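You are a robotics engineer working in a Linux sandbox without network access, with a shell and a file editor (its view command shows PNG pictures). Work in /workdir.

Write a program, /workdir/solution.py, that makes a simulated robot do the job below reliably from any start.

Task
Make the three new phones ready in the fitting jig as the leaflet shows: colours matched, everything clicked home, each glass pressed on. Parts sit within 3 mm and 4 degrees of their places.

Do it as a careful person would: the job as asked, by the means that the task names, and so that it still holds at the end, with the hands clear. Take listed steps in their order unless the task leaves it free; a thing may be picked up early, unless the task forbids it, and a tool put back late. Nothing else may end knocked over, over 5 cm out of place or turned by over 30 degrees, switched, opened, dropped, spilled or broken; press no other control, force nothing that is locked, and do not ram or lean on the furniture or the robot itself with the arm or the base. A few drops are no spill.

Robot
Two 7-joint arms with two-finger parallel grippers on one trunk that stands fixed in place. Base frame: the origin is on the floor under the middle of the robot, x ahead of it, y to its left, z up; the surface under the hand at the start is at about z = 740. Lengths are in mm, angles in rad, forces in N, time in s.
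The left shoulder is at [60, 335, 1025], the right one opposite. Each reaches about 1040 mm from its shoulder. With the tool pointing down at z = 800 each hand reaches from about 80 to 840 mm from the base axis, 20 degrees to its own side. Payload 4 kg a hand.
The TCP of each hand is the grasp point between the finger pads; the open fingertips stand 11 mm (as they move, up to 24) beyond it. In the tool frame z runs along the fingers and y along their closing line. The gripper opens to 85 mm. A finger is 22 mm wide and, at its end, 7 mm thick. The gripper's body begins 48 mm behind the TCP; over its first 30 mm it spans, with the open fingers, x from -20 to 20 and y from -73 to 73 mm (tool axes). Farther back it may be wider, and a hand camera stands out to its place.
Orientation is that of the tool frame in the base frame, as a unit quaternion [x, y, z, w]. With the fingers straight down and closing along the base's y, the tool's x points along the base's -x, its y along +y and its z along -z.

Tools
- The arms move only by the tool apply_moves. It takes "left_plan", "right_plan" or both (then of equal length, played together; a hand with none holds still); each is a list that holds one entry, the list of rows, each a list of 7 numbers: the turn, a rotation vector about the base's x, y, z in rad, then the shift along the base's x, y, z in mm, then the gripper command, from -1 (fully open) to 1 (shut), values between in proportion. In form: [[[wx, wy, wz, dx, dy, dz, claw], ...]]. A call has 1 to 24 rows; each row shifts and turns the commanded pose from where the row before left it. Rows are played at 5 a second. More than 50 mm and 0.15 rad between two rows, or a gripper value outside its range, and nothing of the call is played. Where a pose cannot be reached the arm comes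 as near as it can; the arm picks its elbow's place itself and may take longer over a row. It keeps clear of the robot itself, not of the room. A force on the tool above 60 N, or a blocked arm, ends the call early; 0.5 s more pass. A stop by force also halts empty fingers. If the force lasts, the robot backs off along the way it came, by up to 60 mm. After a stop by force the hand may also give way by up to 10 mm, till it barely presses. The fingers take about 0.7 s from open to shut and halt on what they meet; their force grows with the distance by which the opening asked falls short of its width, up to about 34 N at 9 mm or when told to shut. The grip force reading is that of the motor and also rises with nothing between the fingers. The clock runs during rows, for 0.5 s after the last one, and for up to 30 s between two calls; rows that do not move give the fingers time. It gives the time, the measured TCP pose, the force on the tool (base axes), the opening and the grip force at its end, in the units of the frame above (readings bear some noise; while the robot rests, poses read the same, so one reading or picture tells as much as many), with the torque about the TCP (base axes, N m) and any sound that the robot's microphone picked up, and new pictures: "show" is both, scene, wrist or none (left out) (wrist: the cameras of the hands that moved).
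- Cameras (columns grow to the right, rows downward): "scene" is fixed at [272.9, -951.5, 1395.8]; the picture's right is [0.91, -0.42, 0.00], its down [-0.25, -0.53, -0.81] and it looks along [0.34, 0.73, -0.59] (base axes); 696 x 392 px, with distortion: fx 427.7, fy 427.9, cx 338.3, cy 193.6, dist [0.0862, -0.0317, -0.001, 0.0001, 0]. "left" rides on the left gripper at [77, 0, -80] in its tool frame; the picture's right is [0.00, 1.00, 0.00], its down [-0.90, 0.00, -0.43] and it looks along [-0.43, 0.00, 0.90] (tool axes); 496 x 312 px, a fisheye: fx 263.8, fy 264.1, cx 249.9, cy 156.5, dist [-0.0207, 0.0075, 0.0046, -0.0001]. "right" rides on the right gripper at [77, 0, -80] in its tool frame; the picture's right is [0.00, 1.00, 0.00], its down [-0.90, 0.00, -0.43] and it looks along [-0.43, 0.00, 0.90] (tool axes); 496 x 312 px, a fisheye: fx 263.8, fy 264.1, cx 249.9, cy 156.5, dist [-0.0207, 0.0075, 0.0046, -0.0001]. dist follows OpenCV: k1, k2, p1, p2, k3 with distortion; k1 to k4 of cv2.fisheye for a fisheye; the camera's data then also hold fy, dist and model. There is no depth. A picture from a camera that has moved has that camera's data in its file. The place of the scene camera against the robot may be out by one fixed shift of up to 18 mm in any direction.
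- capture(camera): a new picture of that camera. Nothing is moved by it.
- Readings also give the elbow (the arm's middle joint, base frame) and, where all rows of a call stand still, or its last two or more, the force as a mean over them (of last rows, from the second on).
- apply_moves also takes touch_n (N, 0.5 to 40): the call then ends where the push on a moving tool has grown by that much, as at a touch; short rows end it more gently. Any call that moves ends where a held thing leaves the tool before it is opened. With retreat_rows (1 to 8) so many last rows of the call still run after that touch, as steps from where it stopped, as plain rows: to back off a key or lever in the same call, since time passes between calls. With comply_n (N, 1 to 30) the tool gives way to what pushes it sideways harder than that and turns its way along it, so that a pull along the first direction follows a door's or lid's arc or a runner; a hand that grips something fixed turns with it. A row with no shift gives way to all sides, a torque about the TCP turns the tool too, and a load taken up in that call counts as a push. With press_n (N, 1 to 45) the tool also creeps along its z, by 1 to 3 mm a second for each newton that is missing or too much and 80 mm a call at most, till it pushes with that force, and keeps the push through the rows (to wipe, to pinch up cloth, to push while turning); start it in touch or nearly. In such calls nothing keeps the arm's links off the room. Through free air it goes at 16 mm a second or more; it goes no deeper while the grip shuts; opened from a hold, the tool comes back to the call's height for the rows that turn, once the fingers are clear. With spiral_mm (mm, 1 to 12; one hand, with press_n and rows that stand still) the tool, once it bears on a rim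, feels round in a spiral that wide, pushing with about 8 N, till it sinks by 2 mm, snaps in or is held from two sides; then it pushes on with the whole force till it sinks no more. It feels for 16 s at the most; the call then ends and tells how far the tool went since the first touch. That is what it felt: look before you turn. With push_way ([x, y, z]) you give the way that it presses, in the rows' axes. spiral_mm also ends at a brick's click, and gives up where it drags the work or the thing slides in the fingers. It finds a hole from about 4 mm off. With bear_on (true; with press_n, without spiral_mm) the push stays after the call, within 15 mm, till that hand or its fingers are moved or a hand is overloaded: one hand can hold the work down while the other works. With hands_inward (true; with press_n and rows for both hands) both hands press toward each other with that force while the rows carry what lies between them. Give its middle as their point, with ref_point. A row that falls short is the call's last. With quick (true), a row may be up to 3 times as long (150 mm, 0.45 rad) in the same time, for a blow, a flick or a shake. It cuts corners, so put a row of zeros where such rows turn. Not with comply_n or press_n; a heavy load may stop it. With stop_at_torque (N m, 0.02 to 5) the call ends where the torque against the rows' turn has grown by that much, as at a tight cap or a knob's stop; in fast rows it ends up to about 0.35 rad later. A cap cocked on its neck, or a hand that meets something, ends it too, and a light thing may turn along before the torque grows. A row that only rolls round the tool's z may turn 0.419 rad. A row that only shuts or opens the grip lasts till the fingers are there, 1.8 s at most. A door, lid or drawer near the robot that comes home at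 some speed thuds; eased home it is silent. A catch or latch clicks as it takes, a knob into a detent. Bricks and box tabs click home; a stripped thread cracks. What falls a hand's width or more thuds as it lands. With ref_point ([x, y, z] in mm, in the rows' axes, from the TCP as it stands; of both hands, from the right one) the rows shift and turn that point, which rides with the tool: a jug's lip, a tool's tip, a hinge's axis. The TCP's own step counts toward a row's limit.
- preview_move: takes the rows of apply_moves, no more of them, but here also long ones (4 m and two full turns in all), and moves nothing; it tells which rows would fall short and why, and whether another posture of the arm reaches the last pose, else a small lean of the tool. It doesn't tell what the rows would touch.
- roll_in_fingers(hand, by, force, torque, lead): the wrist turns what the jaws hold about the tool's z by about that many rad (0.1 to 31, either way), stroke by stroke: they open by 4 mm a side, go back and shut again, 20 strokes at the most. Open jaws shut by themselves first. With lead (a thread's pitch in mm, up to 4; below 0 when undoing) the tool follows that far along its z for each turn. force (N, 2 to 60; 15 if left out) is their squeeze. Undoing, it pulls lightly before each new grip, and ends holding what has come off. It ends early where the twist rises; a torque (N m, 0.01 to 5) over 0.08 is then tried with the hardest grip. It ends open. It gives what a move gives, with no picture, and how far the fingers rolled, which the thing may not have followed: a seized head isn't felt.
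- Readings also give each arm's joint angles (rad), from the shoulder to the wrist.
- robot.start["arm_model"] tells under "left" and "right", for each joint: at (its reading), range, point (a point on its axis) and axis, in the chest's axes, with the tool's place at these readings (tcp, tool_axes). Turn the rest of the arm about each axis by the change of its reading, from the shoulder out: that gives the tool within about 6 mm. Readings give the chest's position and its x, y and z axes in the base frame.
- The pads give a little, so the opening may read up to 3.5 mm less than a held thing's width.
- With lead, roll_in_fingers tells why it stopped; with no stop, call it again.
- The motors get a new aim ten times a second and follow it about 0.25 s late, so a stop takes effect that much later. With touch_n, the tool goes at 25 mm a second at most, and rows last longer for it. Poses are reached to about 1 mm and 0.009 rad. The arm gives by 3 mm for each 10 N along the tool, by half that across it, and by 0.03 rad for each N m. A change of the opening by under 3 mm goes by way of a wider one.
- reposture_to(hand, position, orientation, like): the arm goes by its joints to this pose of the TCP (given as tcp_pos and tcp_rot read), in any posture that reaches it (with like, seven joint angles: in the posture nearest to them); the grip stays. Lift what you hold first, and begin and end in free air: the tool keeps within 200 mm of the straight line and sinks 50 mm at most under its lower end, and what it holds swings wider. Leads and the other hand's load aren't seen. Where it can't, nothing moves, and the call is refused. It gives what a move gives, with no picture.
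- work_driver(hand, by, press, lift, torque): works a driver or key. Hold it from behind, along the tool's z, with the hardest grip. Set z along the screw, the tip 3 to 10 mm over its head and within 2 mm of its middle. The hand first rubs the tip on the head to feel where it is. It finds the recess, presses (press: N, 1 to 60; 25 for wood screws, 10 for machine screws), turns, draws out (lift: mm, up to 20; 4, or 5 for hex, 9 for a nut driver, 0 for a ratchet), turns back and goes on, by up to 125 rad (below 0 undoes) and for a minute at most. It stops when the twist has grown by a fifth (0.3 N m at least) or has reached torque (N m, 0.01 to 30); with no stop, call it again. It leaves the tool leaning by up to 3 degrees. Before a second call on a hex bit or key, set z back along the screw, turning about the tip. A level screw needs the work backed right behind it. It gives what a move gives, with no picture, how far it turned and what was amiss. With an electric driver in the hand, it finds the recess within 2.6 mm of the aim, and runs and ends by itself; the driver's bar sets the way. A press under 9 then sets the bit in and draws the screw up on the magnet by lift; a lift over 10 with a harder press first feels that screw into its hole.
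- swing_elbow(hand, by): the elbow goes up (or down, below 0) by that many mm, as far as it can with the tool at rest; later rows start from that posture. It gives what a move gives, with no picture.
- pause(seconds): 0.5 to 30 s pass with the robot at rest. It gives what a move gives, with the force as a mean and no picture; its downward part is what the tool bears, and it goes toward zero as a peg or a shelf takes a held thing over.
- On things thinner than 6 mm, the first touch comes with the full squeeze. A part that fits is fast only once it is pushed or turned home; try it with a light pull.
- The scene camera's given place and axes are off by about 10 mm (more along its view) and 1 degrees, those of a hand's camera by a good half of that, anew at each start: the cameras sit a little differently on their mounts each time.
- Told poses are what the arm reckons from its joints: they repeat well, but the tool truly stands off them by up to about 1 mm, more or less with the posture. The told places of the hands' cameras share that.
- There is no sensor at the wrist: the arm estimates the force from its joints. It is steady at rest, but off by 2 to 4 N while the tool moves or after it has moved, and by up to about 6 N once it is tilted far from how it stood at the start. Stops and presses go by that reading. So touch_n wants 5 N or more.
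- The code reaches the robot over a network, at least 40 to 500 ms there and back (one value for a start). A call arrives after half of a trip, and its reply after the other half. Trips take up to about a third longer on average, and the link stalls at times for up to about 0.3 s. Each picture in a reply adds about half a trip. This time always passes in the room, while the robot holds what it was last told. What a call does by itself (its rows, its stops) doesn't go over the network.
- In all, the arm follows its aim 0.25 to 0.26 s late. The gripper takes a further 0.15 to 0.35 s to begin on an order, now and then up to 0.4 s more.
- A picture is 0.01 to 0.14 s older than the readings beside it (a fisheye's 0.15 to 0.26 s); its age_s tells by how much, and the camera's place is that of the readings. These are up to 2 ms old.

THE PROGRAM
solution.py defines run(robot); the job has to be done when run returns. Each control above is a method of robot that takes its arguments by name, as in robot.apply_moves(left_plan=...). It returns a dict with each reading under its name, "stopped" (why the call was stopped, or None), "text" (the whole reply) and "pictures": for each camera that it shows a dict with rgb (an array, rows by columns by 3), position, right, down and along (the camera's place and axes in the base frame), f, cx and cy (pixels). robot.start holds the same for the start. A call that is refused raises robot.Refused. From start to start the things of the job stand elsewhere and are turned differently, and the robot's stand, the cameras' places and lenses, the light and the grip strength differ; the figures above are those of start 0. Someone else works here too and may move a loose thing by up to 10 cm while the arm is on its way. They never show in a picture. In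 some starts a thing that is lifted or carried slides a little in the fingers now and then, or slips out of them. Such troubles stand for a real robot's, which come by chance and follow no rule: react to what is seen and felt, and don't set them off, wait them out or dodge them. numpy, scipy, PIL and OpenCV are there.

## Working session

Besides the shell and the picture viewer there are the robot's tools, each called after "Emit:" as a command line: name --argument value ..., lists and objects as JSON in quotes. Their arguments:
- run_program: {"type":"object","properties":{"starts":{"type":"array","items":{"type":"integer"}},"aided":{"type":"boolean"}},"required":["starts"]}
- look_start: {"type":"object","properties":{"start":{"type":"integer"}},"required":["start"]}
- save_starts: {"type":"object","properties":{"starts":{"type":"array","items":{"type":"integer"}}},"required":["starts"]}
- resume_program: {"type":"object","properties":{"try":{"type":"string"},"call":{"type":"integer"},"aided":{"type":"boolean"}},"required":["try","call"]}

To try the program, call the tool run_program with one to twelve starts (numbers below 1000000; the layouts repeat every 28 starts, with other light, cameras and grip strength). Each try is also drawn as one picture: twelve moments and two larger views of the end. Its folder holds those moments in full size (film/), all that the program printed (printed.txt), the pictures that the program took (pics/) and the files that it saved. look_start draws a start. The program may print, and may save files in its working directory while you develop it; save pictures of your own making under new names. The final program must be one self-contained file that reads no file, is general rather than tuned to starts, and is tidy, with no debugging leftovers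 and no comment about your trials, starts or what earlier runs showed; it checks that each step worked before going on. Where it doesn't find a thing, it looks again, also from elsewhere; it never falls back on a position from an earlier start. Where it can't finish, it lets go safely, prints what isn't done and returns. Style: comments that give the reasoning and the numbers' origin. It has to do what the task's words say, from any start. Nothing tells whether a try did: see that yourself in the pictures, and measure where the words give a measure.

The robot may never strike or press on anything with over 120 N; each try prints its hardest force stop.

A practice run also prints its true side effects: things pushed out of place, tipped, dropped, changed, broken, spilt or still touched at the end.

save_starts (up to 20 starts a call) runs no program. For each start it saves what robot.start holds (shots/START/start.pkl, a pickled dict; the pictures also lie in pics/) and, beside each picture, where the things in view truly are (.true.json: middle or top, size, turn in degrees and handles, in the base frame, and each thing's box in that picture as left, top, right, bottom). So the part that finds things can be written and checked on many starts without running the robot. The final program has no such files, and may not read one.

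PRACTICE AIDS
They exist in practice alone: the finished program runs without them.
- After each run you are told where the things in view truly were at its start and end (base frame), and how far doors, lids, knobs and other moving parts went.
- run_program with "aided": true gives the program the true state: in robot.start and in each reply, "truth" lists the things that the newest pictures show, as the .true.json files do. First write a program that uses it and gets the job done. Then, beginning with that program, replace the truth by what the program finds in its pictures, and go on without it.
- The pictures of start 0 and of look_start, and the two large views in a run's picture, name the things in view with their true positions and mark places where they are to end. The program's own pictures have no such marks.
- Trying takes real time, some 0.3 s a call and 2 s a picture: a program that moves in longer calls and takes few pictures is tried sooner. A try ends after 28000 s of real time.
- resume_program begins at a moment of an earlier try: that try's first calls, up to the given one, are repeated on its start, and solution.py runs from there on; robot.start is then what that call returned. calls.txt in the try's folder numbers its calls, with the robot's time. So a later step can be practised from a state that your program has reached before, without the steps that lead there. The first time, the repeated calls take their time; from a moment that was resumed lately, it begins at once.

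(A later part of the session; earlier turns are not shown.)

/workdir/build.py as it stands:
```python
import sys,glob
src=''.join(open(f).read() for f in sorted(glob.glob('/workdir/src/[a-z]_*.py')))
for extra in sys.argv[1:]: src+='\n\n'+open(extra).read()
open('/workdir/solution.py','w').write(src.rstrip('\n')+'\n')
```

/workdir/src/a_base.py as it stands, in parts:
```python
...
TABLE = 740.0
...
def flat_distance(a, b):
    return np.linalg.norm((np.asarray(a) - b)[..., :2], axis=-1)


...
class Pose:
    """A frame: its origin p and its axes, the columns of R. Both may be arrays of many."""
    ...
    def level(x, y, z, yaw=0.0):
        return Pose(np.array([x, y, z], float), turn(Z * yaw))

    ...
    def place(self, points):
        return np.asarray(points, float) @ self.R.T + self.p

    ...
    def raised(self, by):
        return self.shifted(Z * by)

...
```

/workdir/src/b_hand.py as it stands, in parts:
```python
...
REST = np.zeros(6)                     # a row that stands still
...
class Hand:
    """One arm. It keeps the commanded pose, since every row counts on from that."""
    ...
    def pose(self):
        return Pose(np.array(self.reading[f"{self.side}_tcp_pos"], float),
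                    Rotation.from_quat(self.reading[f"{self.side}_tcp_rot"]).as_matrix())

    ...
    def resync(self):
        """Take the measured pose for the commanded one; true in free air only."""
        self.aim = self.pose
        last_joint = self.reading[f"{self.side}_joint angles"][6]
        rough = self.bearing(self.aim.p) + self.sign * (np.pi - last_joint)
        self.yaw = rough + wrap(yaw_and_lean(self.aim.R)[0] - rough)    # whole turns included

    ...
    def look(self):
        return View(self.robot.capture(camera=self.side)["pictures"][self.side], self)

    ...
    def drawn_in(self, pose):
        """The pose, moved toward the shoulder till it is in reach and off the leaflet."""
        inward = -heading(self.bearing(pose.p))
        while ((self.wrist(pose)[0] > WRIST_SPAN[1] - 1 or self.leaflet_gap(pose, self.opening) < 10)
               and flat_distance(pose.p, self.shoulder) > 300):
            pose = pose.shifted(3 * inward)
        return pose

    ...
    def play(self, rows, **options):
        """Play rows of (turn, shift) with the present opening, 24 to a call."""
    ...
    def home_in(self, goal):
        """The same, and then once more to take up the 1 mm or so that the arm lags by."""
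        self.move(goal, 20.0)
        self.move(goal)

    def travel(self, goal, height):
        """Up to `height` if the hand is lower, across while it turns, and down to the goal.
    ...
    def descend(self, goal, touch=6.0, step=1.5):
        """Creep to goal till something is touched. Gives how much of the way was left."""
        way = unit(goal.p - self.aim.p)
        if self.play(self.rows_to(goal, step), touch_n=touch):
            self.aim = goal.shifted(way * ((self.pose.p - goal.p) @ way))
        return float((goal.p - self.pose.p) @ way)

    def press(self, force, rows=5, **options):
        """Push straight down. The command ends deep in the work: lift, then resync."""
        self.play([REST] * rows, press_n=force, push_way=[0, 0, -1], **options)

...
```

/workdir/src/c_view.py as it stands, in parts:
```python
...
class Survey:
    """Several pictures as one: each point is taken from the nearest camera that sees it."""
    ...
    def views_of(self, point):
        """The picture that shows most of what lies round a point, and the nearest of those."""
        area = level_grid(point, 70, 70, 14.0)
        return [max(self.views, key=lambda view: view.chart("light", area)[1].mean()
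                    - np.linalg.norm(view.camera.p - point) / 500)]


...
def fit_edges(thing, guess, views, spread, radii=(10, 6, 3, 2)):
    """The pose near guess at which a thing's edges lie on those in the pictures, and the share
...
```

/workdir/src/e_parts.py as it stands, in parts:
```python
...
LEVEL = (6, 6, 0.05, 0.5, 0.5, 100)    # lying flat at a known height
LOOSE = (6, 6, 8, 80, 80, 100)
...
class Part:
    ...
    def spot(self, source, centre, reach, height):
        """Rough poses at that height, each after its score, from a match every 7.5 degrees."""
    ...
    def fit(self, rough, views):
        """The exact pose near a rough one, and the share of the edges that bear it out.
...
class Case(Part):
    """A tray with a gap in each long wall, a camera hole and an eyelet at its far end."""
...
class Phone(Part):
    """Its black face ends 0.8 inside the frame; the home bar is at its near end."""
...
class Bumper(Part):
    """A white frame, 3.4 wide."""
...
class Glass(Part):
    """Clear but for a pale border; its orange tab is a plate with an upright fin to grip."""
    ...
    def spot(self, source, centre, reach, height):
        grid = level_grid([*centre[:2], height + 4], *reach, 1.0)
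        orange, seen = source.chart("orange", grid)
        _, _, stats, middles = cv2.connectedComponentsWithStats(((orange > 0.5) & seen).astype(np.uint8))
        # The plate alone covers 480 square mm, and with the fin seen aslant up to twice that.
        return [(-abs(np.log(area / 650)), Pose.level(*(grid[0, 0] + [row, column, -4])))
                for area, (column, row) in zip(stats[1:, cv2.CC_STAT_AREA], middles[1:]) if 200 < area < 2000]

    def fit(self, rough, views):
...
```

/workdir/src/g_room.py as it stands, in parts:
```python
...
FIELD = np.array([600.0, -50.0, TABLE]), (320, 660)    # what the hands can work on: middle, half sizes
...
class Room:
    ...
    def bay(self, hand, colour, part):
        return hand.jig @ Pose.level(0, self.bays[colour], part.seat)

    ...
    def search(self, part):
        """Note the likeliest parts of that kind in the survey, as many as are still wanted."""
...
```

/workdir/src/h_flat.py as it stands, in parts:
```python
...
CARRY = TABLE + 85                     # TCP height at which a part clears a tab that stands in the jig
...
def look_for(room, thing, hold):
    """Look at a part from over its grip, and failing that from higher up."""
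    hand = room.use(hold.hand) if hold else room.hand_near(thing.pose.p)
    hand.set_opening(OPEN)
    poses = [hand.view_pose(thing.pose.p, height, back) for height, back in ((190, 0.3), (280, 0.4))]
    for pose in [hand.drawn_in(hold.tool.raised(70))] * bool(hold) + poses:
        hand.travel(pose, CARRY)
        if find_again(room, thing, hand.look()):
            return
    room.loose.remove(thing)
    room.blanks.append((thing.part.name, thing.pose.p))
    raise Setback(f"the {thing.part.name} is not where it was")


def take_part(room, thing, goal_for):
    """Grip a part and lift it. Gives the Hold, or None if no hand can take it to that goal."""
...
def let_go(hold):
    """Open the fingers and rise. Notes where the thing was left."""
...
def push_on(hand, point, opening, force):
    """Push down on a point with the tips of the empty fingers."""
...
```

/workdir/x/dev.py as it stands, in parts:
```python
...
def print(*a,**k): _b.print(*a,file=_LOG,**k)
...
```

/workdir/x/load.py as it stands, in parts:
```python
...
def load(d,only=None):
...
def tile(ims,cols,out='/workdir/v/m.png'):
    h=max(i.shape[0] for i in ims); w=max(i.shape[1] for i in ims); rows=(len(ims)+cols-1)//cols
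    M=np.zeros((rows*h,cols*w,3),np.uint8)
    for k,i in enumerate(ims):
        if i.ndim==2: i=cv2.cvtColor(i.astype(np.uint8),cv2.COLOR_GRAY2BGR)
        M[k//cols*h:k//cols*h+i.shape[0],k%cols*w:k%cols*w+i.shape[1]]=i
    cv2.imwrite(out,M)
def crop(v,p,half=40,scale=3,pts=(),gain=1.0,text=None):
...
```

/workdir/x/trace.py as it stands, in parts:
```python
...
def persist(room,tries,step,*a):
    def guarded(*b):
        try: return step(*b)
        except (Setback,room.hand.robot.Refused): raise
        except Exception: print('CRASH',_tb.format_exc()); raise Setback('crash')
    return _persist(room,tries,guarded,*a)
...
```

View /workdir/v/m.png

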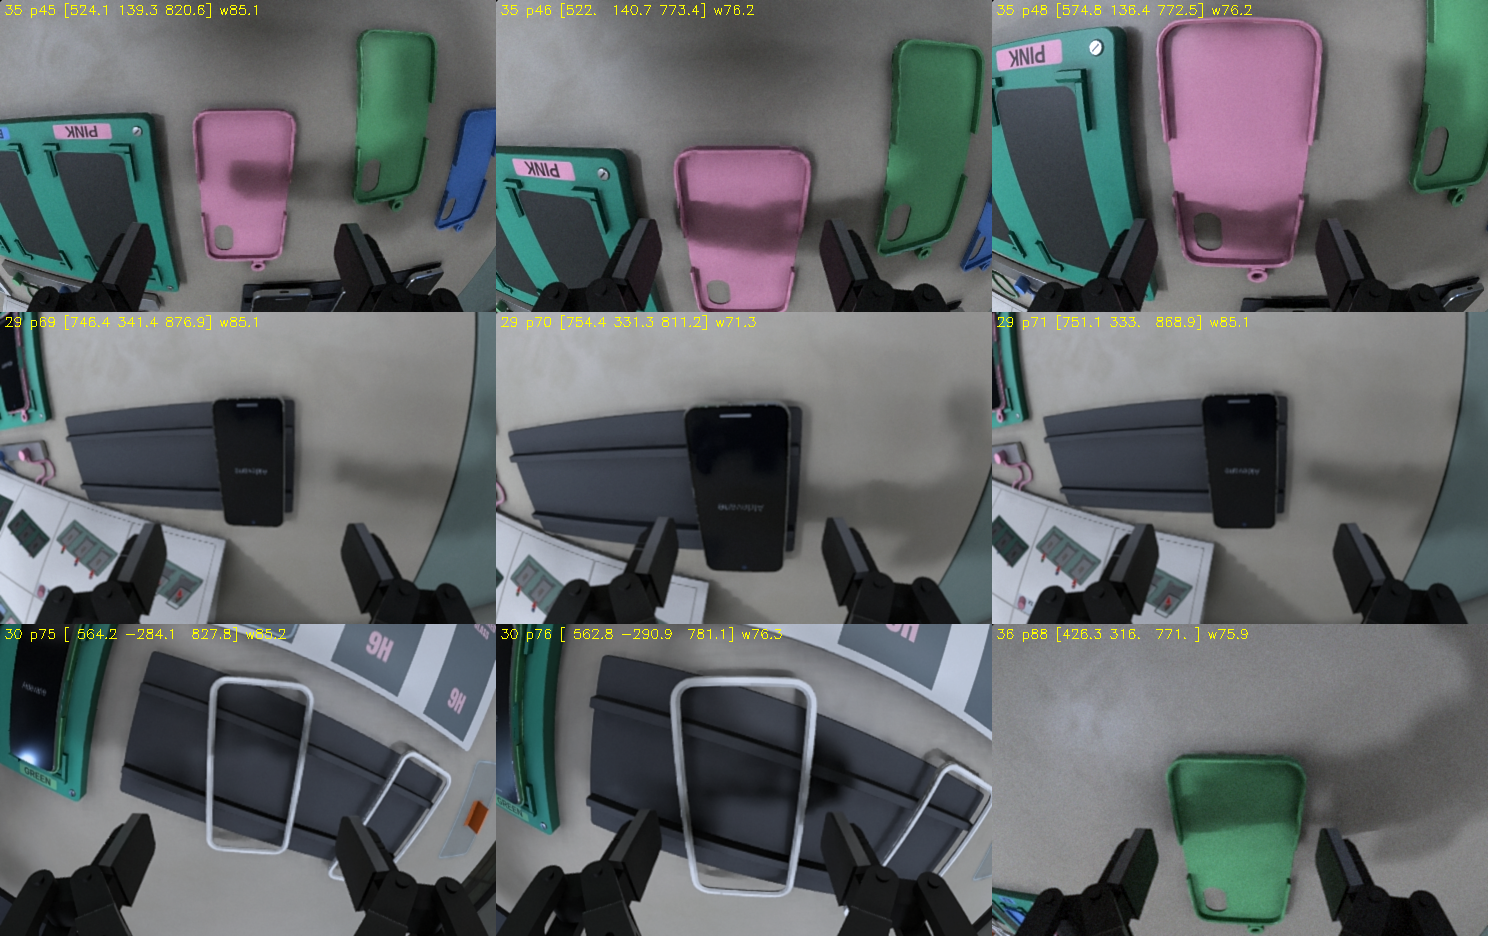

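```bash
cd /workdir; cat > t8.py <<'EOF'
exec(open('x/load.py').read())
def ps(p): return f"{p.p} y{np.degrees(p.yaw):.1f} t{np.degrees(p.tilt):.1f} n{p.R[:2,2]*57}"
H,V=load('runs/016_start35'); c=Case('pink')
for n,r in ((45,(547,143,740,.035)),(46,(547,143,740,.035)),(47,(548,135,740,.07)),(48,(548,135,740,.07)),(49,(548,127,740,.03)),(50,(548,127,740,.03))):
    r=Pose.level(*r); a=fit_edges(c,r,[V[n]],LEVEL); b=fit_edges(c,r,[V[n]],LOOSE)
    print(n,ps(a[0]),'%.2f'%a[1],'|',ps(b[0]),'%.2f'%b[1],'| tool',V[n].tool.p,V[n].tool.R[:,2]*57)
H,V=load('runs/016_start29'); c=Phone()
ims=[]
for n in (69,70,71):
    r=Pose.level(762,323,751,0); a=fit_edges(c,r,[V[n]],LEVEL); b=fit_edges(c,r,[V[n]],LOOSE)
    print(n,ps(a[0]),'%.2f'%a[1],'|',ps(b[0]),'%.2f'%b[1])
sv=[v for v in V if 'sweep' in v.by]; S=Survey(sv)
for h in (TABLE,TABLE+11):
    for sc,r in c.spot(S,*FIELD,h):
        p,sh=c.fit(r,S.views_of(r.p)); print('%.2f'%sc,ps(r),'->',ps(p),'%.2f'%sh)
EOF
python3 t8.py; grep -E "find True phone|took .* phone" runs/016_start29/log.txt | head -5 | cut -c1-170
```

```text
45 [547.9 141.7 740. ] y2.1 t0.0 n[-0. -0.] 0.81 | [548.3 141.9 739.9] y2.2 t4.0 n[ 1.8 -3.5] 0.87 | tool [524.1 139.3 820.6] [  1.3   2.4 -56.9]
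46 [548.  141.9 740. ] y2.0 t0.0 n[ 0. -0.] 0.87 | [547.7 141.8 741.1] y1.8 t0.6 n[-0.5 -0.3] 0.94 | tool [522.  140.7 773.4] [ -1.4   0.2 -57. ]
47 [547.7 134.1 740. ] y4.2 t0.0 n[0. 0.] 0.74 | [548.3 134.5 740.4] y4.3 t3.3 n[ 2.6 -2. ] 0.93 | tool [521.2 141.1 830. ] [ -0.1  -0.  -57. ]
48 [547.5 133.8 740. ] y3.8 t0.0 n[-0.  0.] 0.90 | [547.5 133.9 740.4] y3.8 t1.3 n[-0.2  1.3] 0.89 | tool [574.8 136.4 772.5] [  1.7  -1.5 -57. ]
49 [548.2 125.2 740. ] y1.7 t0.0 n[-0.  0.] 0.94 | [548.1 125.3 740.9] y1.8 t0.7 n[-0.2 -0.7] 0.96 | tool [575.2 135.8 831.2] [  0.2   0.5 -57. ]
50 [547.1 126.6 740. ] y2.1 t0.0 n[-0.  0.] 0.97 | [547.1 126.7 740.6] y2.1 t0.4 n[-0.1 -0.3] 0.93 | tool [574.6 128.6 775.5] [  0.1  -8.1 -56.4]
69 [763.2 323.  751. ] y0.1 t0.0 n[-0. -0.] 1.00 | [763.6 323.  750.1] y0.1 t0.8 n[-0.5 -0.6] 1.00
70 [762.6 321.8 751. ] y-0.1 t0.0 n[ 0. -0.] 0.96 | [762.9 321.7 750. ] y-0.1 t0.2 n[-0.  -0.2] 1.00
71 [763. 322. 751.] y-0.1 t0.0 n[ 0. -0.] 1.00 | [763.2 321.9 750.4] y-0.0 t0.3 n[-0.3  0. ] 1.00
0.97 [768. 142. 740.] y0.0 t0.0 n[0. 0.] -> [757.3 146.9 762.8] y-0.8 t5.3 n[4.8 2. ] 0.90
0.94 [768. 238. 740.] y0.0 t0.0 n[0. 0.] -> [763.3 235.3 750. ] y-0.1 t0.2 n[-0.   0.2] 0.99
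0.76 [ 510. -258.  740.] y-22.5 t0.0 n[0. 0.] -> [ 507.7 -258.4  740. ] y-21.0 t0.0 n[-0.  0.] 0.91
0.72 [768. 332. 740.] y0.0 t0.0 n[0. 0.] -> [748.8 337.3 783.7] y-4.8 t14.3 n[12.1  7.2] 0.75
0.70 [ 958. -236.  740.] y0.0 t0.0 n[0. 0.] -> [ 954.9 -237.1  733.3] y-1.2 t8.5 n[8.4 0.4] 0.65
0.69 [ 444. -426.  740.] y-22.5 t0.0 n[0. 0.] -> [ 443.4 -426.3  740. ] y-20.9 t0.0 n[ 0. -0.] 0.85
0.64 [802. 174. 740.] y-90.0 t0.0 n[0. 0.] -> [802.5 172.1 740. ] y-89.4 t0.0 n[-0. -0.] 0.33
0.64 [ 956. -178.  740.] y15.0 t0.0 n[0. 0.] -> [ 952.1 -175.7  736.1] y13.7 t12.9 n[ 9.6 -8.3] 0.69
0.62 [734. 174. 740.] y-90.0 t0.0 n[0. 0.] -> [733.3 171.9 740. ] y-90.2 t0.0 n[-0.  0.] 0.49
0.62 [734. 302. 740.] y-90.0 t0.0 n[0. 0.] -> [733.7 301.  740. ] y-89.9 t0.0 n[-0.  0.] 0.47
0.61 [802. 268. 740.] y-90.0 t0.0 n[0. 0.] -> [798.6 268.3 745.1] y-89.7 t3.9 n[-3.9 -0.1] 0.53
0.54 [ 426. -382.  740.] y67.5 t0.0 n[0. 0.] -> [ 426.4 -385.   740. ] y69.3 t0.0 n[ 0. -0.] 0.46
1.00 [762. 236. 751.] y0.0 t0.0 n[0. 0.] -> [762.9 235.2 751. ] y-0.1 t0.0 n[0. 0.] 1.00
0.99 [762. 144. 751.] y0.0 t0.0 n[0. 0.] -> [762.7 146.4 751. ] y-0.1 t0.0 n[ 0. -0.] 0.93
0.76 [762. 336. 751.] y0.0 t0.0 n[0. 0.] -> [748.3 337.8 784.9] y-4.7 t14.5 n[12.5  6.9] 0.76
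0.70 [ 952. -208.  751.] y-90.0 t0.0 n[0. 0.] -> [ 953.  -204.6  751. ] y-91.0 t0.0 n[-0.  0.] 0.52
0.65 [730. 176. 751.] y-90.0 t0.0 n[0. 0.] -> [730.4 175.4 751. ] y-90.2 t0.0 n[-0.  0.] 0.48
0.64 [732. 302. 751.] y-90.0 t0.0 n[0. 0.] -> [730.9 302.7 751. ] y-90.0 t0.0 n[-0.  0.] 0.47
0.63 [796. 178. 751.] y-90.0 t0.0 n[0. 0.] -> [794.7 175.5 751. ] y-90.0 t0.0 n[-0. -0.] 0.46
0.58 [796. 268. 751.] y-90.0 t0.0 n[0. 0.] -> [794.6 268.1 751. ] y-89.7 t0.0 n[-0.  0.] 0.54
0.57 [ 506. -256.  751.] y-22.5 t0.0 n[0. 0.] -> [ 507.7 -258.7  740.9] y-21.1 t2.2 n[-0.6  2.1] 1.00
0.54 [ 448. -400.  751.] y-22.5 t0.0 n[0. 0.] -> [ 455.2 -399.7  751. ] y-21.5 t0.0 n[ 0. -0.] 0.45
0.52 [ 724. -678.  751.] y0.0 t0.0 n[0. 0.] -> [ 727.9 -678.6  751. ] y-0.4 t0.0 n[-0.  0.] 0.68
   p61 find True phone [758.9 147.6 751. ] y-2.4 t0.0 | true-est [-0.9  0.4 -0.1] yaw -2 tilt 0
   took left w57.2 pitch 4 tool yaw -3 phone [759.3 148.3 751. ] y-2.5 t0.0 | true-est [-1.3 -0.3 -0.2] yaw -2 tilt 0
   p65 find True phone [763.  234.6 751. ] y-0.2 t0.0 | true-est [-1.   0.4 -0.1] yaw 0 tilt 0
   took left w57.2 pitch 4 tool yaw 0 phone [763.1 235.3 751. ] y-0.2 t0.0 | true-est [-1.1 -0.3 -0.2] yaw 0 tilt 0
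   p69 find True phone [753.5 330.5 775.7] y-3.4 t12.8 | true-est [  7.6  -7.8 -24.7] yaw 0 tilt 0
```

```bash
cd /workdir; python3 - <<'EOF'
p='src/h_flat.py'; s=open(p).read()
s=s.replace("""    for pose in [hand.drawn_in(hold.tool.raised(70))] * bool(hold) + poses:
""","""    for pose in [hand.drawn_in(hold.tool.raised(70)), *poses] if hold else poses:
""")
open(p,'w').write(s)
EOF
cat > x/exp_tug.py <<'EOF'
def _F(h): return np.array(h.reading[h.side+'_wrist_force'])
def _truth(h,c):
    v=h.look()
    print('      truth p%d'%v.n,' | '.join(f"{t['name'].split()[-1]} {[int(x) for x in t['centre']]} y{t['yaw']:.0f} t{t['tilt']} z{t.get('foot_top_z')}" for t in v.truth or [] if flat_distance(t['centre'],c)<45))
_so=Hand.set_opening
def _set_opening(self,o):
    w=_so(self,o)
    if o<60 and self.pose.p[2]<790:
        print('   opening',o,'->',w,'g',self.reading[self.side+'_grasp_force'],'F',_F(self),'T',self.reading[self.side+'_torque'],'pose',self.pose.p,'aim',self.aim.p,self.pose.R[:,2]*57)
        if o==56: _truth(self,self.pose.p)
    return w
Hand.set_opening=_set_opening
def tug(h,tag):
    z0=h.pose.p[2]; out=[]
    for k in range(45):
        h.play([[0,0,0,0,0,0.8],REST])
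        out.append(f"{h.pose.p[2]-z0:.1f}:{_F(h)[2]:.1f}")
        if h.pose.p[2]>z0+5: break
    print('   tug',tag,' '.join(out)); h.resync()
def seat(room,part,colour,forces):
    thing=min([t for t in room.loose if t.part.name==part.name],key=lambda t:t.pose.p[0]+abs(t.pose.p[1]))
    hold=take_part(room,thing,lambda hand: room.bay(hand,colour,part)); hand=hold.hand; goal=room.bay(hand,colour,part)
    tool=goal@hold.grip
    hand.travel(tool.raised(70),CARRY); _truth(hand,goal.p)
    hand.home_in(tool.raised(8)); hand.descend(tool.raised(-2),touch=5,step=1.2)
    print('   touch',hand.pose.p-tool.p)
    for f in forces:
        hand.press(f,rows=10); print('   pressed',f,hand.pose.p-tool.p,_F(hand),hand.width); 
        tug(hand,f"{part.name} {f}"); _truth(hand,goal.p)
        hand.home_in(tool.raised(5)); hand.descend(tool.raised(-2),touch=5,step=1.2)
    hand.press(part.push); let_go(hold); _truth(hand,goal.p)
    room.loose.remove(thing); room.seated[colour].append(part)
    return hand,goal
def assemble(room,undone):
    for part in [Case('pink'),Case('blue'),Phone(),Bumper(),Glass()]: room.search(part)
    persist(room,2,fit_part,Case('pink'),'pink')
    persist(room,3,fit_part,Case('blue'),'blue')
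    seat(room,Phone(),'blue',[20]); seat(room,Bumper(),'blue',[16])
    hand,goal=seat(room,Glass(),'blue',[10,25,45])
    for pt,f in (([0,29.3,2.2],8),([0,29.3,2.2],20),([61.8,0,2.2],20),([61.8,29,2.2],20)):
        print('   on rim',pt,f); push_on(hand,goal.place(pt),0.0,f); _truth(hand,goal.p)
EOF
python3 build.py x/dev.py x/trace.py x/exp_tug.py
```

```text
(no output)
```

Emit:
run_program --starts '[35,34]' --aided true

```text
start 35: the program ran to its end; ended at 472 s after 334 calls; force stops 0; side effects: none; picture: runs/017_start35/film.png
truly, at the start (base frame, mm): compact case middle [554.0, 143.0, 743.0], turned -88.0 degrees; screen glass middle [720.0, -280.0, 757.0], turned -91.0 degrees; compact case middle [534.0, 357.0, 743.0], turned -80.0 degrees; screen glass middle [728.0, -391.0, 757.0], turned 7.0 degrees; compact case middle [494.0, 247.0, 743.0], turned -80.0 degrees; screen glass middle [714.0, -507.0, 754.0], turned -106.0 degrees; compact phone middle [714.0, 357.0, 755.0], turned -92.0 degrees; front bumper middle [395.0, -215.0, 754.0], turned -70.0 degrees; strap button middle [431.0, -12.0, 750.0], turned -107.0 degrees; compact phone middle [711.0, 269.0, 755.0], turned -92.0 degrees; front bumper middle [427.0, -300.0, 754.0], turned -70.0 degrees; strap button middle [663.0, -183.0, 754.0], turned -35.0 degrees; compact phone middle [709.0, 181.0, 755.0], turned -92.0 degrees; front bumper middle [458.0, -384.0, 754.0], turned -70.0 degrees; strap button middle [380.0, 60.0, 750.0], turned -5.0 degrees; hand strap middle [481.0, -22.0, 752.0]
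truly, at the end (base frame, mm): compact case middle [579.0, 35.0, 755.0], turned -90.0 degrees; screen glass middle [572.0, -64.0, 771.0], turned 90.0 degrees; compact case middle [579.0, -65.0, 755.0], turned -90.0 degrees; screen glass middle [728.0, -391.0, 757.0], turned 8.0 degrees; compact case middle [494.0, 247.0, 743.0], turned -80.0 degrees; screen glass middle [714.0, -507.0, 754.0], turned -106.0 degrees; compact phone middle [714.0, 357.0, 755.0], turned -92.0 degrees; front bumper middle [572.0, -65.0, 763.0], turned -90.0 degrees; strap button middle [431.0, -12.0, 750.0], turned -107.0 degrees; compact phone middle [711.0, 269.0, 755.0], turned -92.0 degrees; front bumper middle [427.0, -300.0, 754.0], turned -70.0 degrees; strap button middle [663.0, -183.0, 754.0], turned -35.0 degrees; compact phone middle [572.0, -65.0, 758.0], turned -90.0 degrees; front bumper middle [458.0, -384.0, 754.0], turned -70.0 degrees; strap button middle [380.0, 60.0, 750.0], turned -5.0 degrees; bumper rest middle [427.0, -300.0, 745.0], turned -70.0 degrees

start 34: the program ran to its end; ended at 459 s after 339 calls; force stops 0; side effects: none; picture: runs/017_start34/film.png
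truly, at the start (base frame, mm): compact case middle [440.0, 192.0, 743.0], turned -85.0 degrees; screen glass middle [712.0, -235.0, 757.0], turned -90.0 degrees; compact case middle [514.0, 418.0, 743.0], turned -80.0 degrees; screen glass middle [712.0, -315.0, 757.0], turned -90.0 degrees; compact case middle [436.0, 307.0, 743.0], turned -79.0 degrees; screen glass middle [730.0, -477.0, 749.0], turned 104.0 degrees; compact phone middle [710.0, 365.0, 755.0], turned -90.0 degrees; front bumper middle [504.0, -250.0, 754.0], turned -90.0 degrees; strap button middle [756.0, -136.0, 747.0], turned -91.0 degrees; compact phone middle [710.0, 277.0, 755.0], turned -90.0 degrees; front bumper middle [504.0, -340.0, 754.0], turned -90.0 degrees; strap button middle [754.0, -71.0, 750.0], turned -112.0 degrees; compact phone middle [711.0, 189.0, 755.0], turned -90.0 degrees; front bumper middle [505.0, -430.0, 754.0], turned -90.0 degrees; strap button middle [539.0, 225.0, 750.0], turned -159.0 degrees; bumper rest middle [504.0, -340.0, 745.0], turned -90.0 degrees
truly, at the end (base frame, mm): compact case middle [579.0, 86.0, 755.0], turned -90.0 degrees; screen glass middle [572.0, -13.0, 771.0], turned 90.0 degrees; compact case middle [580.0, -14.0, 755.0], turned -90.0 degrees; screen glass middle [712.0, -314.0, 757.0], turned -90.0 degrees; compact case middle [436.0, 307.0, 743.0], turned -79.0 degrees; screen glass middle [730.0, -477.0, 749.0], turned 104.0 degrees; compact phone middle [710.0, 365.0, 755.0], turned -90.0 degrees; front bumper middle [573.0, -15.0, 763.0], turned 90.0 degrees; strap button middle [756.0, -136.0, 747.0], turned -91.0 degrees; compact phone middle [710.0, 277.0, 755.0], turned -90.0 degrees; front bumper middle [504.0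, -340.0, 754.0], turned -90.0 degrees; strap button middle [754.0, -71.0, 750.0], turned -112.0 degrees; compact phone middle [573.0, -14.0, 758.0], turned -90.0 degrees; front bumper middle [505.0, -430.0, 754.0], turned -90.0 degrees; strap button middle [539.0, 225.0, 750.0], turned -159.0 degrees; bumper rest middle [504.0, -340.0, 745.0], turned -90.0 degrees
```

```bash
cd /workdir; for s in 35 34; do echo "### $s"; grep -v -E "find True|in hand" runs/017_start$s/log.txt | sed 's/case \[[^|]*| *//' | cut -c1-290; done
```

```text
### 35
== pink case -> pink t=85.5 pic 24
   opening 56.0 -> 62.2 g 20.5 F [ 0.9 -1.5  0.4] T [0.3, -0.04, 0.04] pose [518.9 142.4 760.6] aim [519.4 142.1 760.5] [  4.1   0.2 -56.9]
      truth p26 case [554, 143, 743] y-88 t0 z[740.0, 747.0]
   took left w62.2 pitch 4 tool yaw 2 pink true-est [-1.1 -0.5 -0.6] yaw 2 tilt 0
   touch err [ 0.4 -0.8  0.4] rot [-0.3 -0.6 -1.6] F [1.7, -0.4, 2.6]
   release [572.4  34.5 752.4] y0.2 t0.1 F [1.4, 0.5, 10.1] w62.2 heard ''
   p28 lies [1.9 0. ] pink true-est [-2.2  0.3 -0.5] yaw 0 tilt 0
== blue case -> blue t=142.9 pic 29
   opening 56.0 -> 62.2 g 18.6 F [-0.1  0.2  0.4] T [0.05, -0.04, 0.16] pose [499.8 351.2 758.9] aim [500.  351.3 759.7] [  0.1  -0.1 -57. ]
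      truth p31 case [534, 357, 744] y-79 t0 z[740.0, 747.0]
   took left w62.2 pitch 0 tool yaw 11 blue true-est [ 0.1 -0.8  0.5] yaw 11 tilt 0
      >> l t 166.3 [546.2 -64.7 772.5] ['TOUCH']
   touch err [ 0.3 -0.1  1.9] rot [-4.   3.5  1.9] F [0.0, 0.4, -0.5]
   release [572.6 -64.9 752.5] y0.4 t0.1 F [-3.4, 1.9, 8.4] w62.2 heard ''
   p33 lies [2.5 0. ] blue true-est [-2.4 -0.  -0.5] yaw 0 tilt 0
   opening 0.0 -> 57.0 g 23.9 F [ 1.1 -0.6  0. ] T [0.29, 0.07, 0.06] pose [708.8 181.6 771.6] aim [708.7 181.8 771.8] [ -0.1  -0.3 -57. ]
   took left w57.0 pitch 0 tool yaw -1 phone [708.7 181.8 751. ] y-1.3 t0.0 | true-est [ 0.3 -0.8 -0.1] yaw -2 tilt 0
      truth p36 phone [572, -65, 822] y-90 t0 z[818.0, 827.0]
      >> l t 193.3 [573.2 -65.  781.4] ['TOUCH']
   touch [ 0.8 -0.2  7.1]
      >> l t 196.0 [573.2 -64.9 779.8] ['heard: snap']
   pressed 20 [ 0.8 -0.1  5.5] [-5.3  4.2 17.7] 57.0
   tug phone 20 0.0:17.7 0.0:16.9 0.0:15.2 0.0:13.6 0.0:13.6 0.0:12.3 0.1:10.9 0.1:9.6 0.1:8.2 0.1:8.1 0.1:6.7 0.1:5.2 0.1:3.8 0.2:2.5 0.2:3.0 0.2:0.8 0.5:-1.0 1.3:-1.3 2.0:-1.0 3.4:-1.4 3.8:-1.0 4.5:-1.3 5.5:-1.3
      truth p37 phone [573, -66, 763] y-90 t0 z[759.0, 767.0]
      >> l t 224.7 [572.2 -64.5 780.2] ['TOUCH']
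   release [572.8 -64.8 758.9] y0.1 t0.3 F [-4.5, 5.9, 19.7] w57.0 heard 'heard: snap'
      truth p38 phone [573, -65, 758] y-90 t0 z[754.0, 762.0]
   opening 56.0 -> 62.2 g 23.2 F [ 2.1 -1.   2.2] T [0.15, 0.34, -0.03] pose [ 395.7 -215.3  770.3] aim [ 396.2 -215.2  769.7] [  0.1  -0.1 -57. ]
      truth p41 bumper [396, -216, 754] y-70 t0 z[751.0, 756.0]
   took left w62.2 pitch 0 tool yaw 21 bumper [ 396.2 -215.2  751. ] y20.5 t0.0 | true-est [-0.2 -0.8  0.5] yaw 20 tilt 0
      truth p42 bumper [573, -66, 832] y-90 t0 z[829.0, 834.0] | phone [573, -65, 758] y-90 t0 z[754.0, 762.0]
   touch [ 0.4 -0.   0.9]
      >> l t 255.5 [572.8 -64.9 777.7] ['heard: snap']
   pressed 16 [ 0.4 -0.1  0. ] [-4.8  5.1 15.8] 62.2
   tug bumper 16 0.0:14.6 0.0:13.3 0.0:11.9 0.1:10.4 0.1:10.3 0.1:8.6 0.1:7.0 0.1:5.6 0.1:5.5 0.1:4.7 0.2:3.0 0.2:2.7 0.2:1.0 0.2:0.4 1.2:-1.4 1.8:-1.9 2.6:-2.5 3.6:-3.0 4.2:-2.7 5.3:-2.1
      truth p43 bumper [572, -65, 767] y-90 t0 z[764.0, 769.0] | phone [572, -65, 763] y-90 t0 z[758.0, 767.0]
   release [572.7 -64.9 758.9] y0.1 t0.0 F [-3.8, 3.7, 16.0] w61.4 heard 'heard: snapheard: snap'
      truth p44 bumper [573, -65, 762] y-90 t0 z[759.0, 764.0] | phone [573, -65, 758] y-90 t0 z[754.0, 762.0]
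   opening 0.0 -> 1.9 g 18.2 F [-1.   1.1  0.5] T [-0.24, -0.08, -0.16] pose [ 720.3 -281.3  777. ] aim [ 719.8 -281.3  776.8] [  0.2   0.2 -57. ]
   took right w1.9 pitch 0 tool yaw -181 glass [ 719.8 -281.3  748.9] y179.4 t0.0 | true-est [ 0.2  1.3 -1.4] yaw -1 tilt 0
      truth p47 glass [573, -65, 839] y90 t0 z[830.0, 849.0] | bumper [573, -65, 762] y-90 t0 z[759.0, 764.0] | phone [573, -65, 758] y-90 t0 z[754.0, 762.0]
      >> r t 321.4 [572.4 -64.9 791.2] ['TOUCH']
   touch [0.2 0.8 1.5]
   pressed 10 [0.3 1.1 1.4] [-4.5 -0.2  9.1] 1.9
   tug glass 10 0.0:7.8 0.0:7.9 0.0:5.9 0.0:4.2 0.1:2.8 0.1:2.9 0.1:1.0 1.1:-0.3 2.4:-0.6 2.2:-0.5 3.3:-0.9 4.3:-1.1 5.5:-0.7
      truth p48 glass [572, -65, 777] y90 t0 z[767.0, 786.0] | bumper [573, -66, 762] y-90 t0 z[759.0, 764.0] | phone [573, -66, 758] y-90 t0 z[754.0, 762.0]
      >> r t 342.5 [572.3 -65.8 791.3] ['TOUCH']
   pressed 25 [1.2 1.1 0.6] [-7.5 -3.2 24.9] 1.9
      >> r t 346.3 [573.7 -64.3 790. ] ['heard: pop']
   tug glass 25 -0.3:23.1 -0.3:21.0 -0.3:20.9 -0.3:19.2 -0.3:17.6 -0.3:16.0 -0.3:14.6 -0.3:14.4 -0.3:12.6 -0.2:11.0 -0.2:9.7 -0.2:7.7 -0.2:7.9 -0.2:6.5 -0.2:4.7 -0.1:3.2 -0.1:3.2 -0.1:2.4 0.3:1.5 1.0:0.1 1.1:-0.1 2.0:-0.7 3.1:-0.7 4.2:-1.1 5.1:-1.2
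      truth p49 glass [572, -65, 777] y90 t1 z[767.0, 786.0] | bumper [571, -65, 763] y-90 t0 z[760.0, 765.0] | phone [571, -65, 758] y-90 t0 z[754.0, 762.0]
   pressed 45 [ 2.8  1.6 -3.2] [-10.5  -6.5  44.6] 1.9
   tug glass 45 0.0:43.0 -0.1:41.9 -0.2:42.2 0.1:40.9 0.1:39.1 0.1:37.1 0.1:36.2 0.1:36.1 0.1:34.1 0.1:33.0 0.1:30.8 0.1:29.2 0.1:29.3 0.1:27.5 0.1:26.1 0.1:24.1 0.1:24.2 0.1:22.7 0.2:20.9 0.2:19.3 0.2:17.8 0.2:17.6 0.2:16.1 0.2:14.5 0.3:12.8 0.3:11.0 0.3:11.0 0.3:9.5 0.3:7.8 0.4:6.3 0.5:6
      truth p50 glass [571, -65, 777] y91 t1 z[767.0, 787.0] | bumper [571, -65, 763] y-90 t0 z[760.0, 765.0] | phone [571, -65, 758] y-90 t0 z[754.0, 762.0]
   release [574.  -64.6 759.1] y-0.2 t0.4 F [-5.5, -1.6, 16.3] w1.9 heard 'heard: pop'
   opening 16.0 -> 15.5 g 0.0 F [-1.2  0.8  1.1] T [-0.17, -0.24, -0.22] pose [574.2 -64.7 787.8] aim [572.2 -65.7 787.7] [  0.3   0.3 -57. ]
      truth p51 glass [573, -64, 771] y90 t0 z[762.0, 781.0] | bumper [572, -65, 763] y-90 t0 z[760.0, 765.0] | phone [573, -65, 758] y-90 t0 z[754.0, 762.0]
   on rim [0, 29.3, 2.2] 8
   pushed [572.2 -36.4 764. ] heard 'heard: pop'
      truth p52 glass [573, -64, 771] y90 t0 z[762.0, 781.0] | bumper [573, -65, 763] y-90 t0 z[760.0, 765.0] | phone [573, -65, 758] y-90 t0 z[754.0, 762.0]
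   on rim [0, 29.3, 2.2] 20
   pushed [572.2 -36.4 764. ] heard 'heard: pop'
      truth p53 glass [572, -64, 771] y90 t0 z[762.0, 781.0] | bumper [571, -64, 763] y-90 t0 z[760.0, 765.0] | phone [571, -65, 758] y-90 t0 z[754.0, 762.0]
   on rim [61.8, 0, 2.2] 20
   pushed [634.  -65.7 764. ] heard 'heard: pop'
      truth p54 glass [571, -65, 771] y90 t0 z[762.0, 781.0] | bumper [571, -65, 763] y-90 t0 z[760.0, 765.0] | phone [571, -65, 758] y-90 t0 z[754.0, 762.0]
   on rim [61.8, 29, 2.2] 20
   pushed [634.  -36.7 764. ] heard 'heard: pop'
      truth p55 glass [572, -64, 771] y90 t0 z[762.0, 781.0] | bumper [572, -65, 763] y-90 t0 z[760.0, 765.0] | phone [572, -65, 758] y-90 t0 z[754.0, 762.0]
Not done: the pink case in the pink bay.
Not done: the phone in the pink bay.
Not done: the bumper in the pink bay.
Not done: the glass in the pink bay.
Not done: the strap in the pink bay.
Not done: the blue case in the blue bay.
Not done: the phone in the blue bay.
Not done: the bumper in the blue bay.
Not done: the glass in the blue bay.
Not done: the strap in the blue bay.
Not done: the green case in the green bay.
Not done: the phone in the green bay.
Not done: the bumper in the green bay.
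Not done: the glass in the green bay.
Not done: the strap in the green bay.
END t 472.2 pics 56 wall 789 cpu 43
### 34
== pink case -> pink t=72.1 pic 24
   opening 56.0 -> 62.1 g 15.4 F [ 1.8 -0.6  0.2] T [0.02, 0.24, 0.02] pose [459.5 193.6 759.6] aim [459.4 194.  759.7] [ -0.1   0.3 -57. ]
      truth p26 case [439, 192, 744] y-85 t0 z[740.0, 747.0]
   took left w62.1 pitch 0 tool yaw 6 pink true-est [-1.  -0.1  0.5] yaw 5 tilt 0
      >> l t 121.9 [597.1  85.1 772.7] ['TOUCH']
   touch err [0.7 0.1 1. ] rot [-2.   2.1 -3. ] F [2.2, 0.0, 0.7]
   release [572.3  85.2 752.6] y0.5 t0.1 F [3.1, 0.0, 8.6] w62.1 heard ''
   p28 lies [0.2 0. ] pink true-est [ 0.3  1.1 -0.5] yaw 0 tilt 0
== blue case -> blue t=127.5 pic 29
   opening 56.0 -> 62.1 g 15.5 F [ 0.8 -0.5  3.4] T [0.16, 0.08, 0.05] pose [532.6 420.6 759.7] aim [533.3 420.8 759.7] [  0.   -0.2 -57. ]
      truth p31 case [514, 417, 744] y-80 t0 z[740.0, 747.0]
   took left w62.1 pitch 0 tool yaw 191 blue true-est [-0.1 -0.3  0.5] yaw 10 tilt 0
      >> l t 153.8 [598.5 -14.3 771.9] ['TOUCH']
   touch err [-0.2  0.   0.2] rot [-2.   0.   2.4] F [-3.0, -0.9, 1.5]
   release [572.1 -15.3 752.1] y0.7 t0.3 F [-4.9, 1.3, 8.8] w62.1 heard ''
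   p33 lies [1.6 0. ] blue true-est [ 1.7  0.5 -0.5] yaw 0 tilt 0
   opening 0.0 -> 57.3 g 26.9 F [-0.3 -1.7  0.1] T [0.29, -0.04, 0.01] pose [711.  188.5 771.9] aim [710.2 188.7 771.8] [  0.1  -0.3 -57. ]
   took left w57.3 pitch 0 tool yaw 1 phone [710.2 188.7 751. ] y0.7 t0.0 | true-est [ 0.8  0.3 -0.1] yaw 0 tilt 0
      truth p36 phone [571, -15, 827] y-90 t0 z[822.0, 832.0]
      >> l t 184.3 [572.4 -15.4 776. ] ['TOUCH']
   touch [ 0.3 -0.4  1.7]
      >> l t 186.8 [573.1 -15.4 774.7] ['heard: snap']
   pressed 20 [ 1.  -0.4  0.4] [-3.9  4.2 18.5] 57.3
   tug phone 20 0.0:16.8 0.0:16.8 0.0:15.5 0.0:14.0 0.0:12.4 0.0:12.4 0.0:10.6 0.0:8.8 0.1:7.2 0.1:5.7 0.1:5.7 0.1:4.2 0.1:2.6 0.1:1.3 -0.1:1.6 0.0:-0.2 0.4:-2.6 1.8:-3.0 2.5:-3.2 3.2:-3.5 4.0:-3.5 4.7:-3.3 6.0:-3.3
      truth p37 phone [572, -15, 764] y-90 t0 z[759.0, 768.0]
      >> l t 214.0 [572.7 -15.2 774.9] ['TOUCH']
   release [573.1 -15.4 753.8] y0.6 t0.5 F [-4.4, 4.4, 19.6] w57.3 heard 'heard: snap'
      truth p38 phone [573, -15, 758] y-90 t0 z[754.0, 762.0]
   opening 56.0 -> 61.6 g 18.8 F [ 0.5 -1.8 -0.7] T [0.27, 0.15, 0.0] pose [ 502.7 -249.   769.8] aim [ 503.2 -249.6  769.7] [ -0.2   0.2 -57. ]
      truth p41 bumper [504, -250, 754] y-90 t0 z[751.0, 756.0]
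   took right w61.6 pitch 0 tool yaw -180 bumper [ 503.2 -249.6  751. ] y0.3 t0.0 | true-est [ 0.8 -0.4  0.5] yaw 0 tilt 0
      truth p42 bumper [570, -15, 832] y90 t0 z[829.0, 835.0] | phone [573, -15, 758] y-90 t0 z[754.0, 762.0]
      >> r t 250.9 [571.6 -14.2 780.8] ['TOUCH']
   touch [ 0.3 -0.   3.1]
      >> r t 253.6 [573.2 -14.1 773.7] ['heard: snap']
   pressed 16 [ 1.9  0.1 -4. ] [-3.7 -1.7 14.1] 61.6
   tug bumper 16 -0.1:12.9 -0.1:12.0 -0.1:10.5 -0.1:9.0 -0.1:9.0 -0.1:7.4 0.0:5.6 0.0:3.9 0.0:3.9 0.0:2.6 0.0:1.9 0.1:-0.1 0.1:-1.1 0.1:-1.1 0.1:-2.7 0.9:-2.9 1.6:-3.1 5.7:-0.3
      truth p43 bumper [571, -15, 767] y90 t0 z[764.0, 770.0] | phone [571, -15, 763] y-90 t0 z[759.0, 768.0]
   release [572.8 -13.9 753.8] y0.5 t0.5 F [-5.1, -1.5, 14.6] w61.6 heard 'heard: snap'
      truth p44 bumper [571, -14, 762] y90 t0 z[759.0, 764.0] | phone [571, -14, 758] y-90 t0 z[754.0, 762.0]
   opening 0.0 -> 1.9 g 21.4 F [-1.2  0.8 -0.6] T [-0.21, -0.12, 0.08] pose [ 710.6 -233.3  776.6] aim [ 710.9 -234.2  776.5] [  0.3  -0.5 -57. ]
   took right w1.9 pitch 0 tool yaw -180 glass [ 710.9 -234.2  748.5] y0.1 t0.0 | true-est [ 1.1 -0.8 -1. ] yaw 0 tilt 0
      truth p47 glass [570, -13, 840] y90 t1 z[830.0, 850.0] | bumper [571, -14, 762] y90 t0 z[759.0, 764.0] | phone [571, -14, 758] y-90 t0 z[754.0, 762.0]
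      >> r t 313.3 [571.4 -14.3 790.7] ['TOUCH']
   touch [ 0.1 -0.1  1. ]
   pressed 10 [ 0.5 -0.   0.8] [-4.4 -3.5 10. ] 1.9
   tug glass 10 0.1:8.8 0.1:8.7 0.1:7.0 0.1:5.0 0.1:3.9 0.1:4.2 0.1:2.9 0.2:1.0 1.2:0.3 2.4:0.3 2.2:-0.1 3.5:0.0 4.6:-0.2 5.5:-0.3
      truth p48 glass [570, -15, 777] y90 t0 z[767.0, 786.0] | bumper [571, -14, 762] y90 t0 z[759.0, 764.0] | phone [571, -14, 758] y-90 t0 z[754.0, 762.0]
      >> r t 334.1 [571.5 -14.  790.7] ['TOUCH']
   pressed 25 [ 1.5  0.3 -1.5] [-6.8 -5.6 23.4] 1.9
   tug glass 25 -0.2:21.8 -0.2:21.9 -0.2:20.3 -0.2:18.8 -0.2:17.1 -0.2:15.5 -0.2:15.4 -0.2:13.7 0.0:12.1 0.0:10.3 0.0:10.4 0.0:8.8 0.0:7.2 0.0:5.6 0.0:4.0 0.0:4.0 0.1:2.8 0.0:2.8 0.0:0.7 1.2:-0.1 0.9:0.0 2.2:-0.2 3.4:-0.7 4.6:-0.6 4.5:-0.7 5.6:0.0
      truth p49 glass [570, -14, 777] y90 t0 z[767.0, 786.0] | bumper [571, -15, 762] y90 t0 z[759.0, 764.0] | phone [571, -15, 758] y-90 t0 z[754.0, 762.0]
      >> r t 369.2 [573.5 -12.8 785.8] ['heard: pop']
   pressed 45 [ 2.2  1.4 -3.9] [-10.7  -8.7  46.3] 1.9
   tug glass 45 -0.1:44.9 0.0:44.8 0.0:43.0 0.1:41.6 0.1:40.1 0.1:38.5 0.0:38.5 0.1:37.0 0.1:35.7 0.1:34.3 0.1:32.7 0.1:32.8 0.1:31.1 0.1:29.4 0.1:27.9 0.1:26.4 0.1:26.2 0.1:24.6 0.1:23.1 0.1:21.4 0.1:21.4 0.1:19.8 0.1:18.3 0.1:16.6 0.1:15.2 0.1:15.1 0.1:13.5 0.1:12.2 0.2:10.5 0.1:9.0 0.1:
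      truth p50 glass [570, -15, 777] y91 t0 z[767.0, 786.0] | bumper [570, -15, 764] y90 t3 z[759.0, 770.0] | phone [571, -15, 758] y-89 t0 z[754.0, 762.0]
   release [572.7 -13.  758.2] y0.2 t0.3 F [-3.0, -1.7, 16.8] w1.9 heard 'heard: snapheard: pop'
   opening 16.0 -> 16.0 g 0.0 F [-0.6  0.8  2.1] T [-0.17, 0.0, 0.02] pose [572.5 -12.9 786.7] aim [571.3 -14.2 787.7] [  0.2   0.2 -57. ]
      truth p51 glass [571, -13, 771] y90 t0 z[762.0, 781.0] | bumper [571, -15, 763] y90 t0 z[760.0, 765.0] | phone [571, -15, 758] y-90 t0 z[754.0, 762.0]
   on rim [0, 29.3, 2.2] 8
   pushed [571.1  15.1 764. ] heard 'heard: snapheard: pop'
      truth p52 glass [571, -13, 771] y90 t0 z[762.0, 781.0] | bumper [572, -14, 763] y90 t0 z[760.0, 765.0] | phone [572, -14, 758] y-90 t0 z[754.0, 762.0]
   on rim [0, 29.3, 2.2] 20
   pushed [571.1  15.1 764. ] heard 'heard: snapheard: pop'
      truth p53 glass [572, -13, 771] y90 t0 z[762.0, 781.0] | bumper [572, -15, 763] y90 t0 z[760.0, 765.0] | phone [572, -15, 758] y-90 t0 z[754.0, 762.0]
   on rim [61.8, 0, 2.2] 20
   pushed [633.1 -13.9 764. ] heard 'heard: snapheard: pop'
      truth p54 glass [572, -13, 771] y90 t0 z[762.0, 781.0] | bumper [573, -15, 763] y90 t0 z[760.0, 765.0] | phone [573, -15, 758] y-90 t0 z[754.0, 762.0]
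   on rim [61.8, 29, 2.2] 20
   pushed [632.9  15.1 764. ] heard 'heard: snapheard: pop'
      truth p55 glass [572, -13, 771] y90 t0 z[762.0, 781.0] | bumper [573, -15, 763] y90 t0 z[760.0, 765.0] | phone [573, -14, 758] y-90 t0 z[754.0, 762.0]
Not done: the pink case in the pink bay.
Not done: the phone in the pink bay.
Not done: the bumper in the pink bay.
Not done: the glass in the pink bay.
Not done: the strap in the pink bay.
Not done: the blue case in the blue bay.
Not done: the phone in the blue bay.
Not done: the bumper in the blue bay.
Not done: the glass in the blue bay.
Not done: the strap in the blue bay.
Not done: the green case in the green bay.
Not done: the phone in the green bay.
Not done: the bumper in the green bay.
Not done: the glass in the green bay.
Not done: the strap in the green bay.
END t 458.9 pics 56 wall 751 cpu 42
```

```bash
cd /workdir
cat > t8.py <<'EOF'
exec(open('x/load.py').read())
ims=[]
for s in (36,35):
    H,V=load(f'runs/015_start{s}')
    for v in V:
        if 'set_button' in v.by: ims.append(crop(v,v.tool.place([0,0,24]),42,3,text=f'{s} p{v.n} w{v.opening}'))
H,V=load('runs/016_start36')
for n,p in ((28,(687,69,757)),(32,(414,67,747)),(36,(428,62,747)),(44,(422,56,747)),(48,(424,41,747)),(55,(418,43,750))):
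    for k in range(3): ims.append(crop(V[n+k],p,42,3,text=f'p{n+k}'))
tile(ims,6)
EOF
python3 t8.py
```

```text
(no output)
```

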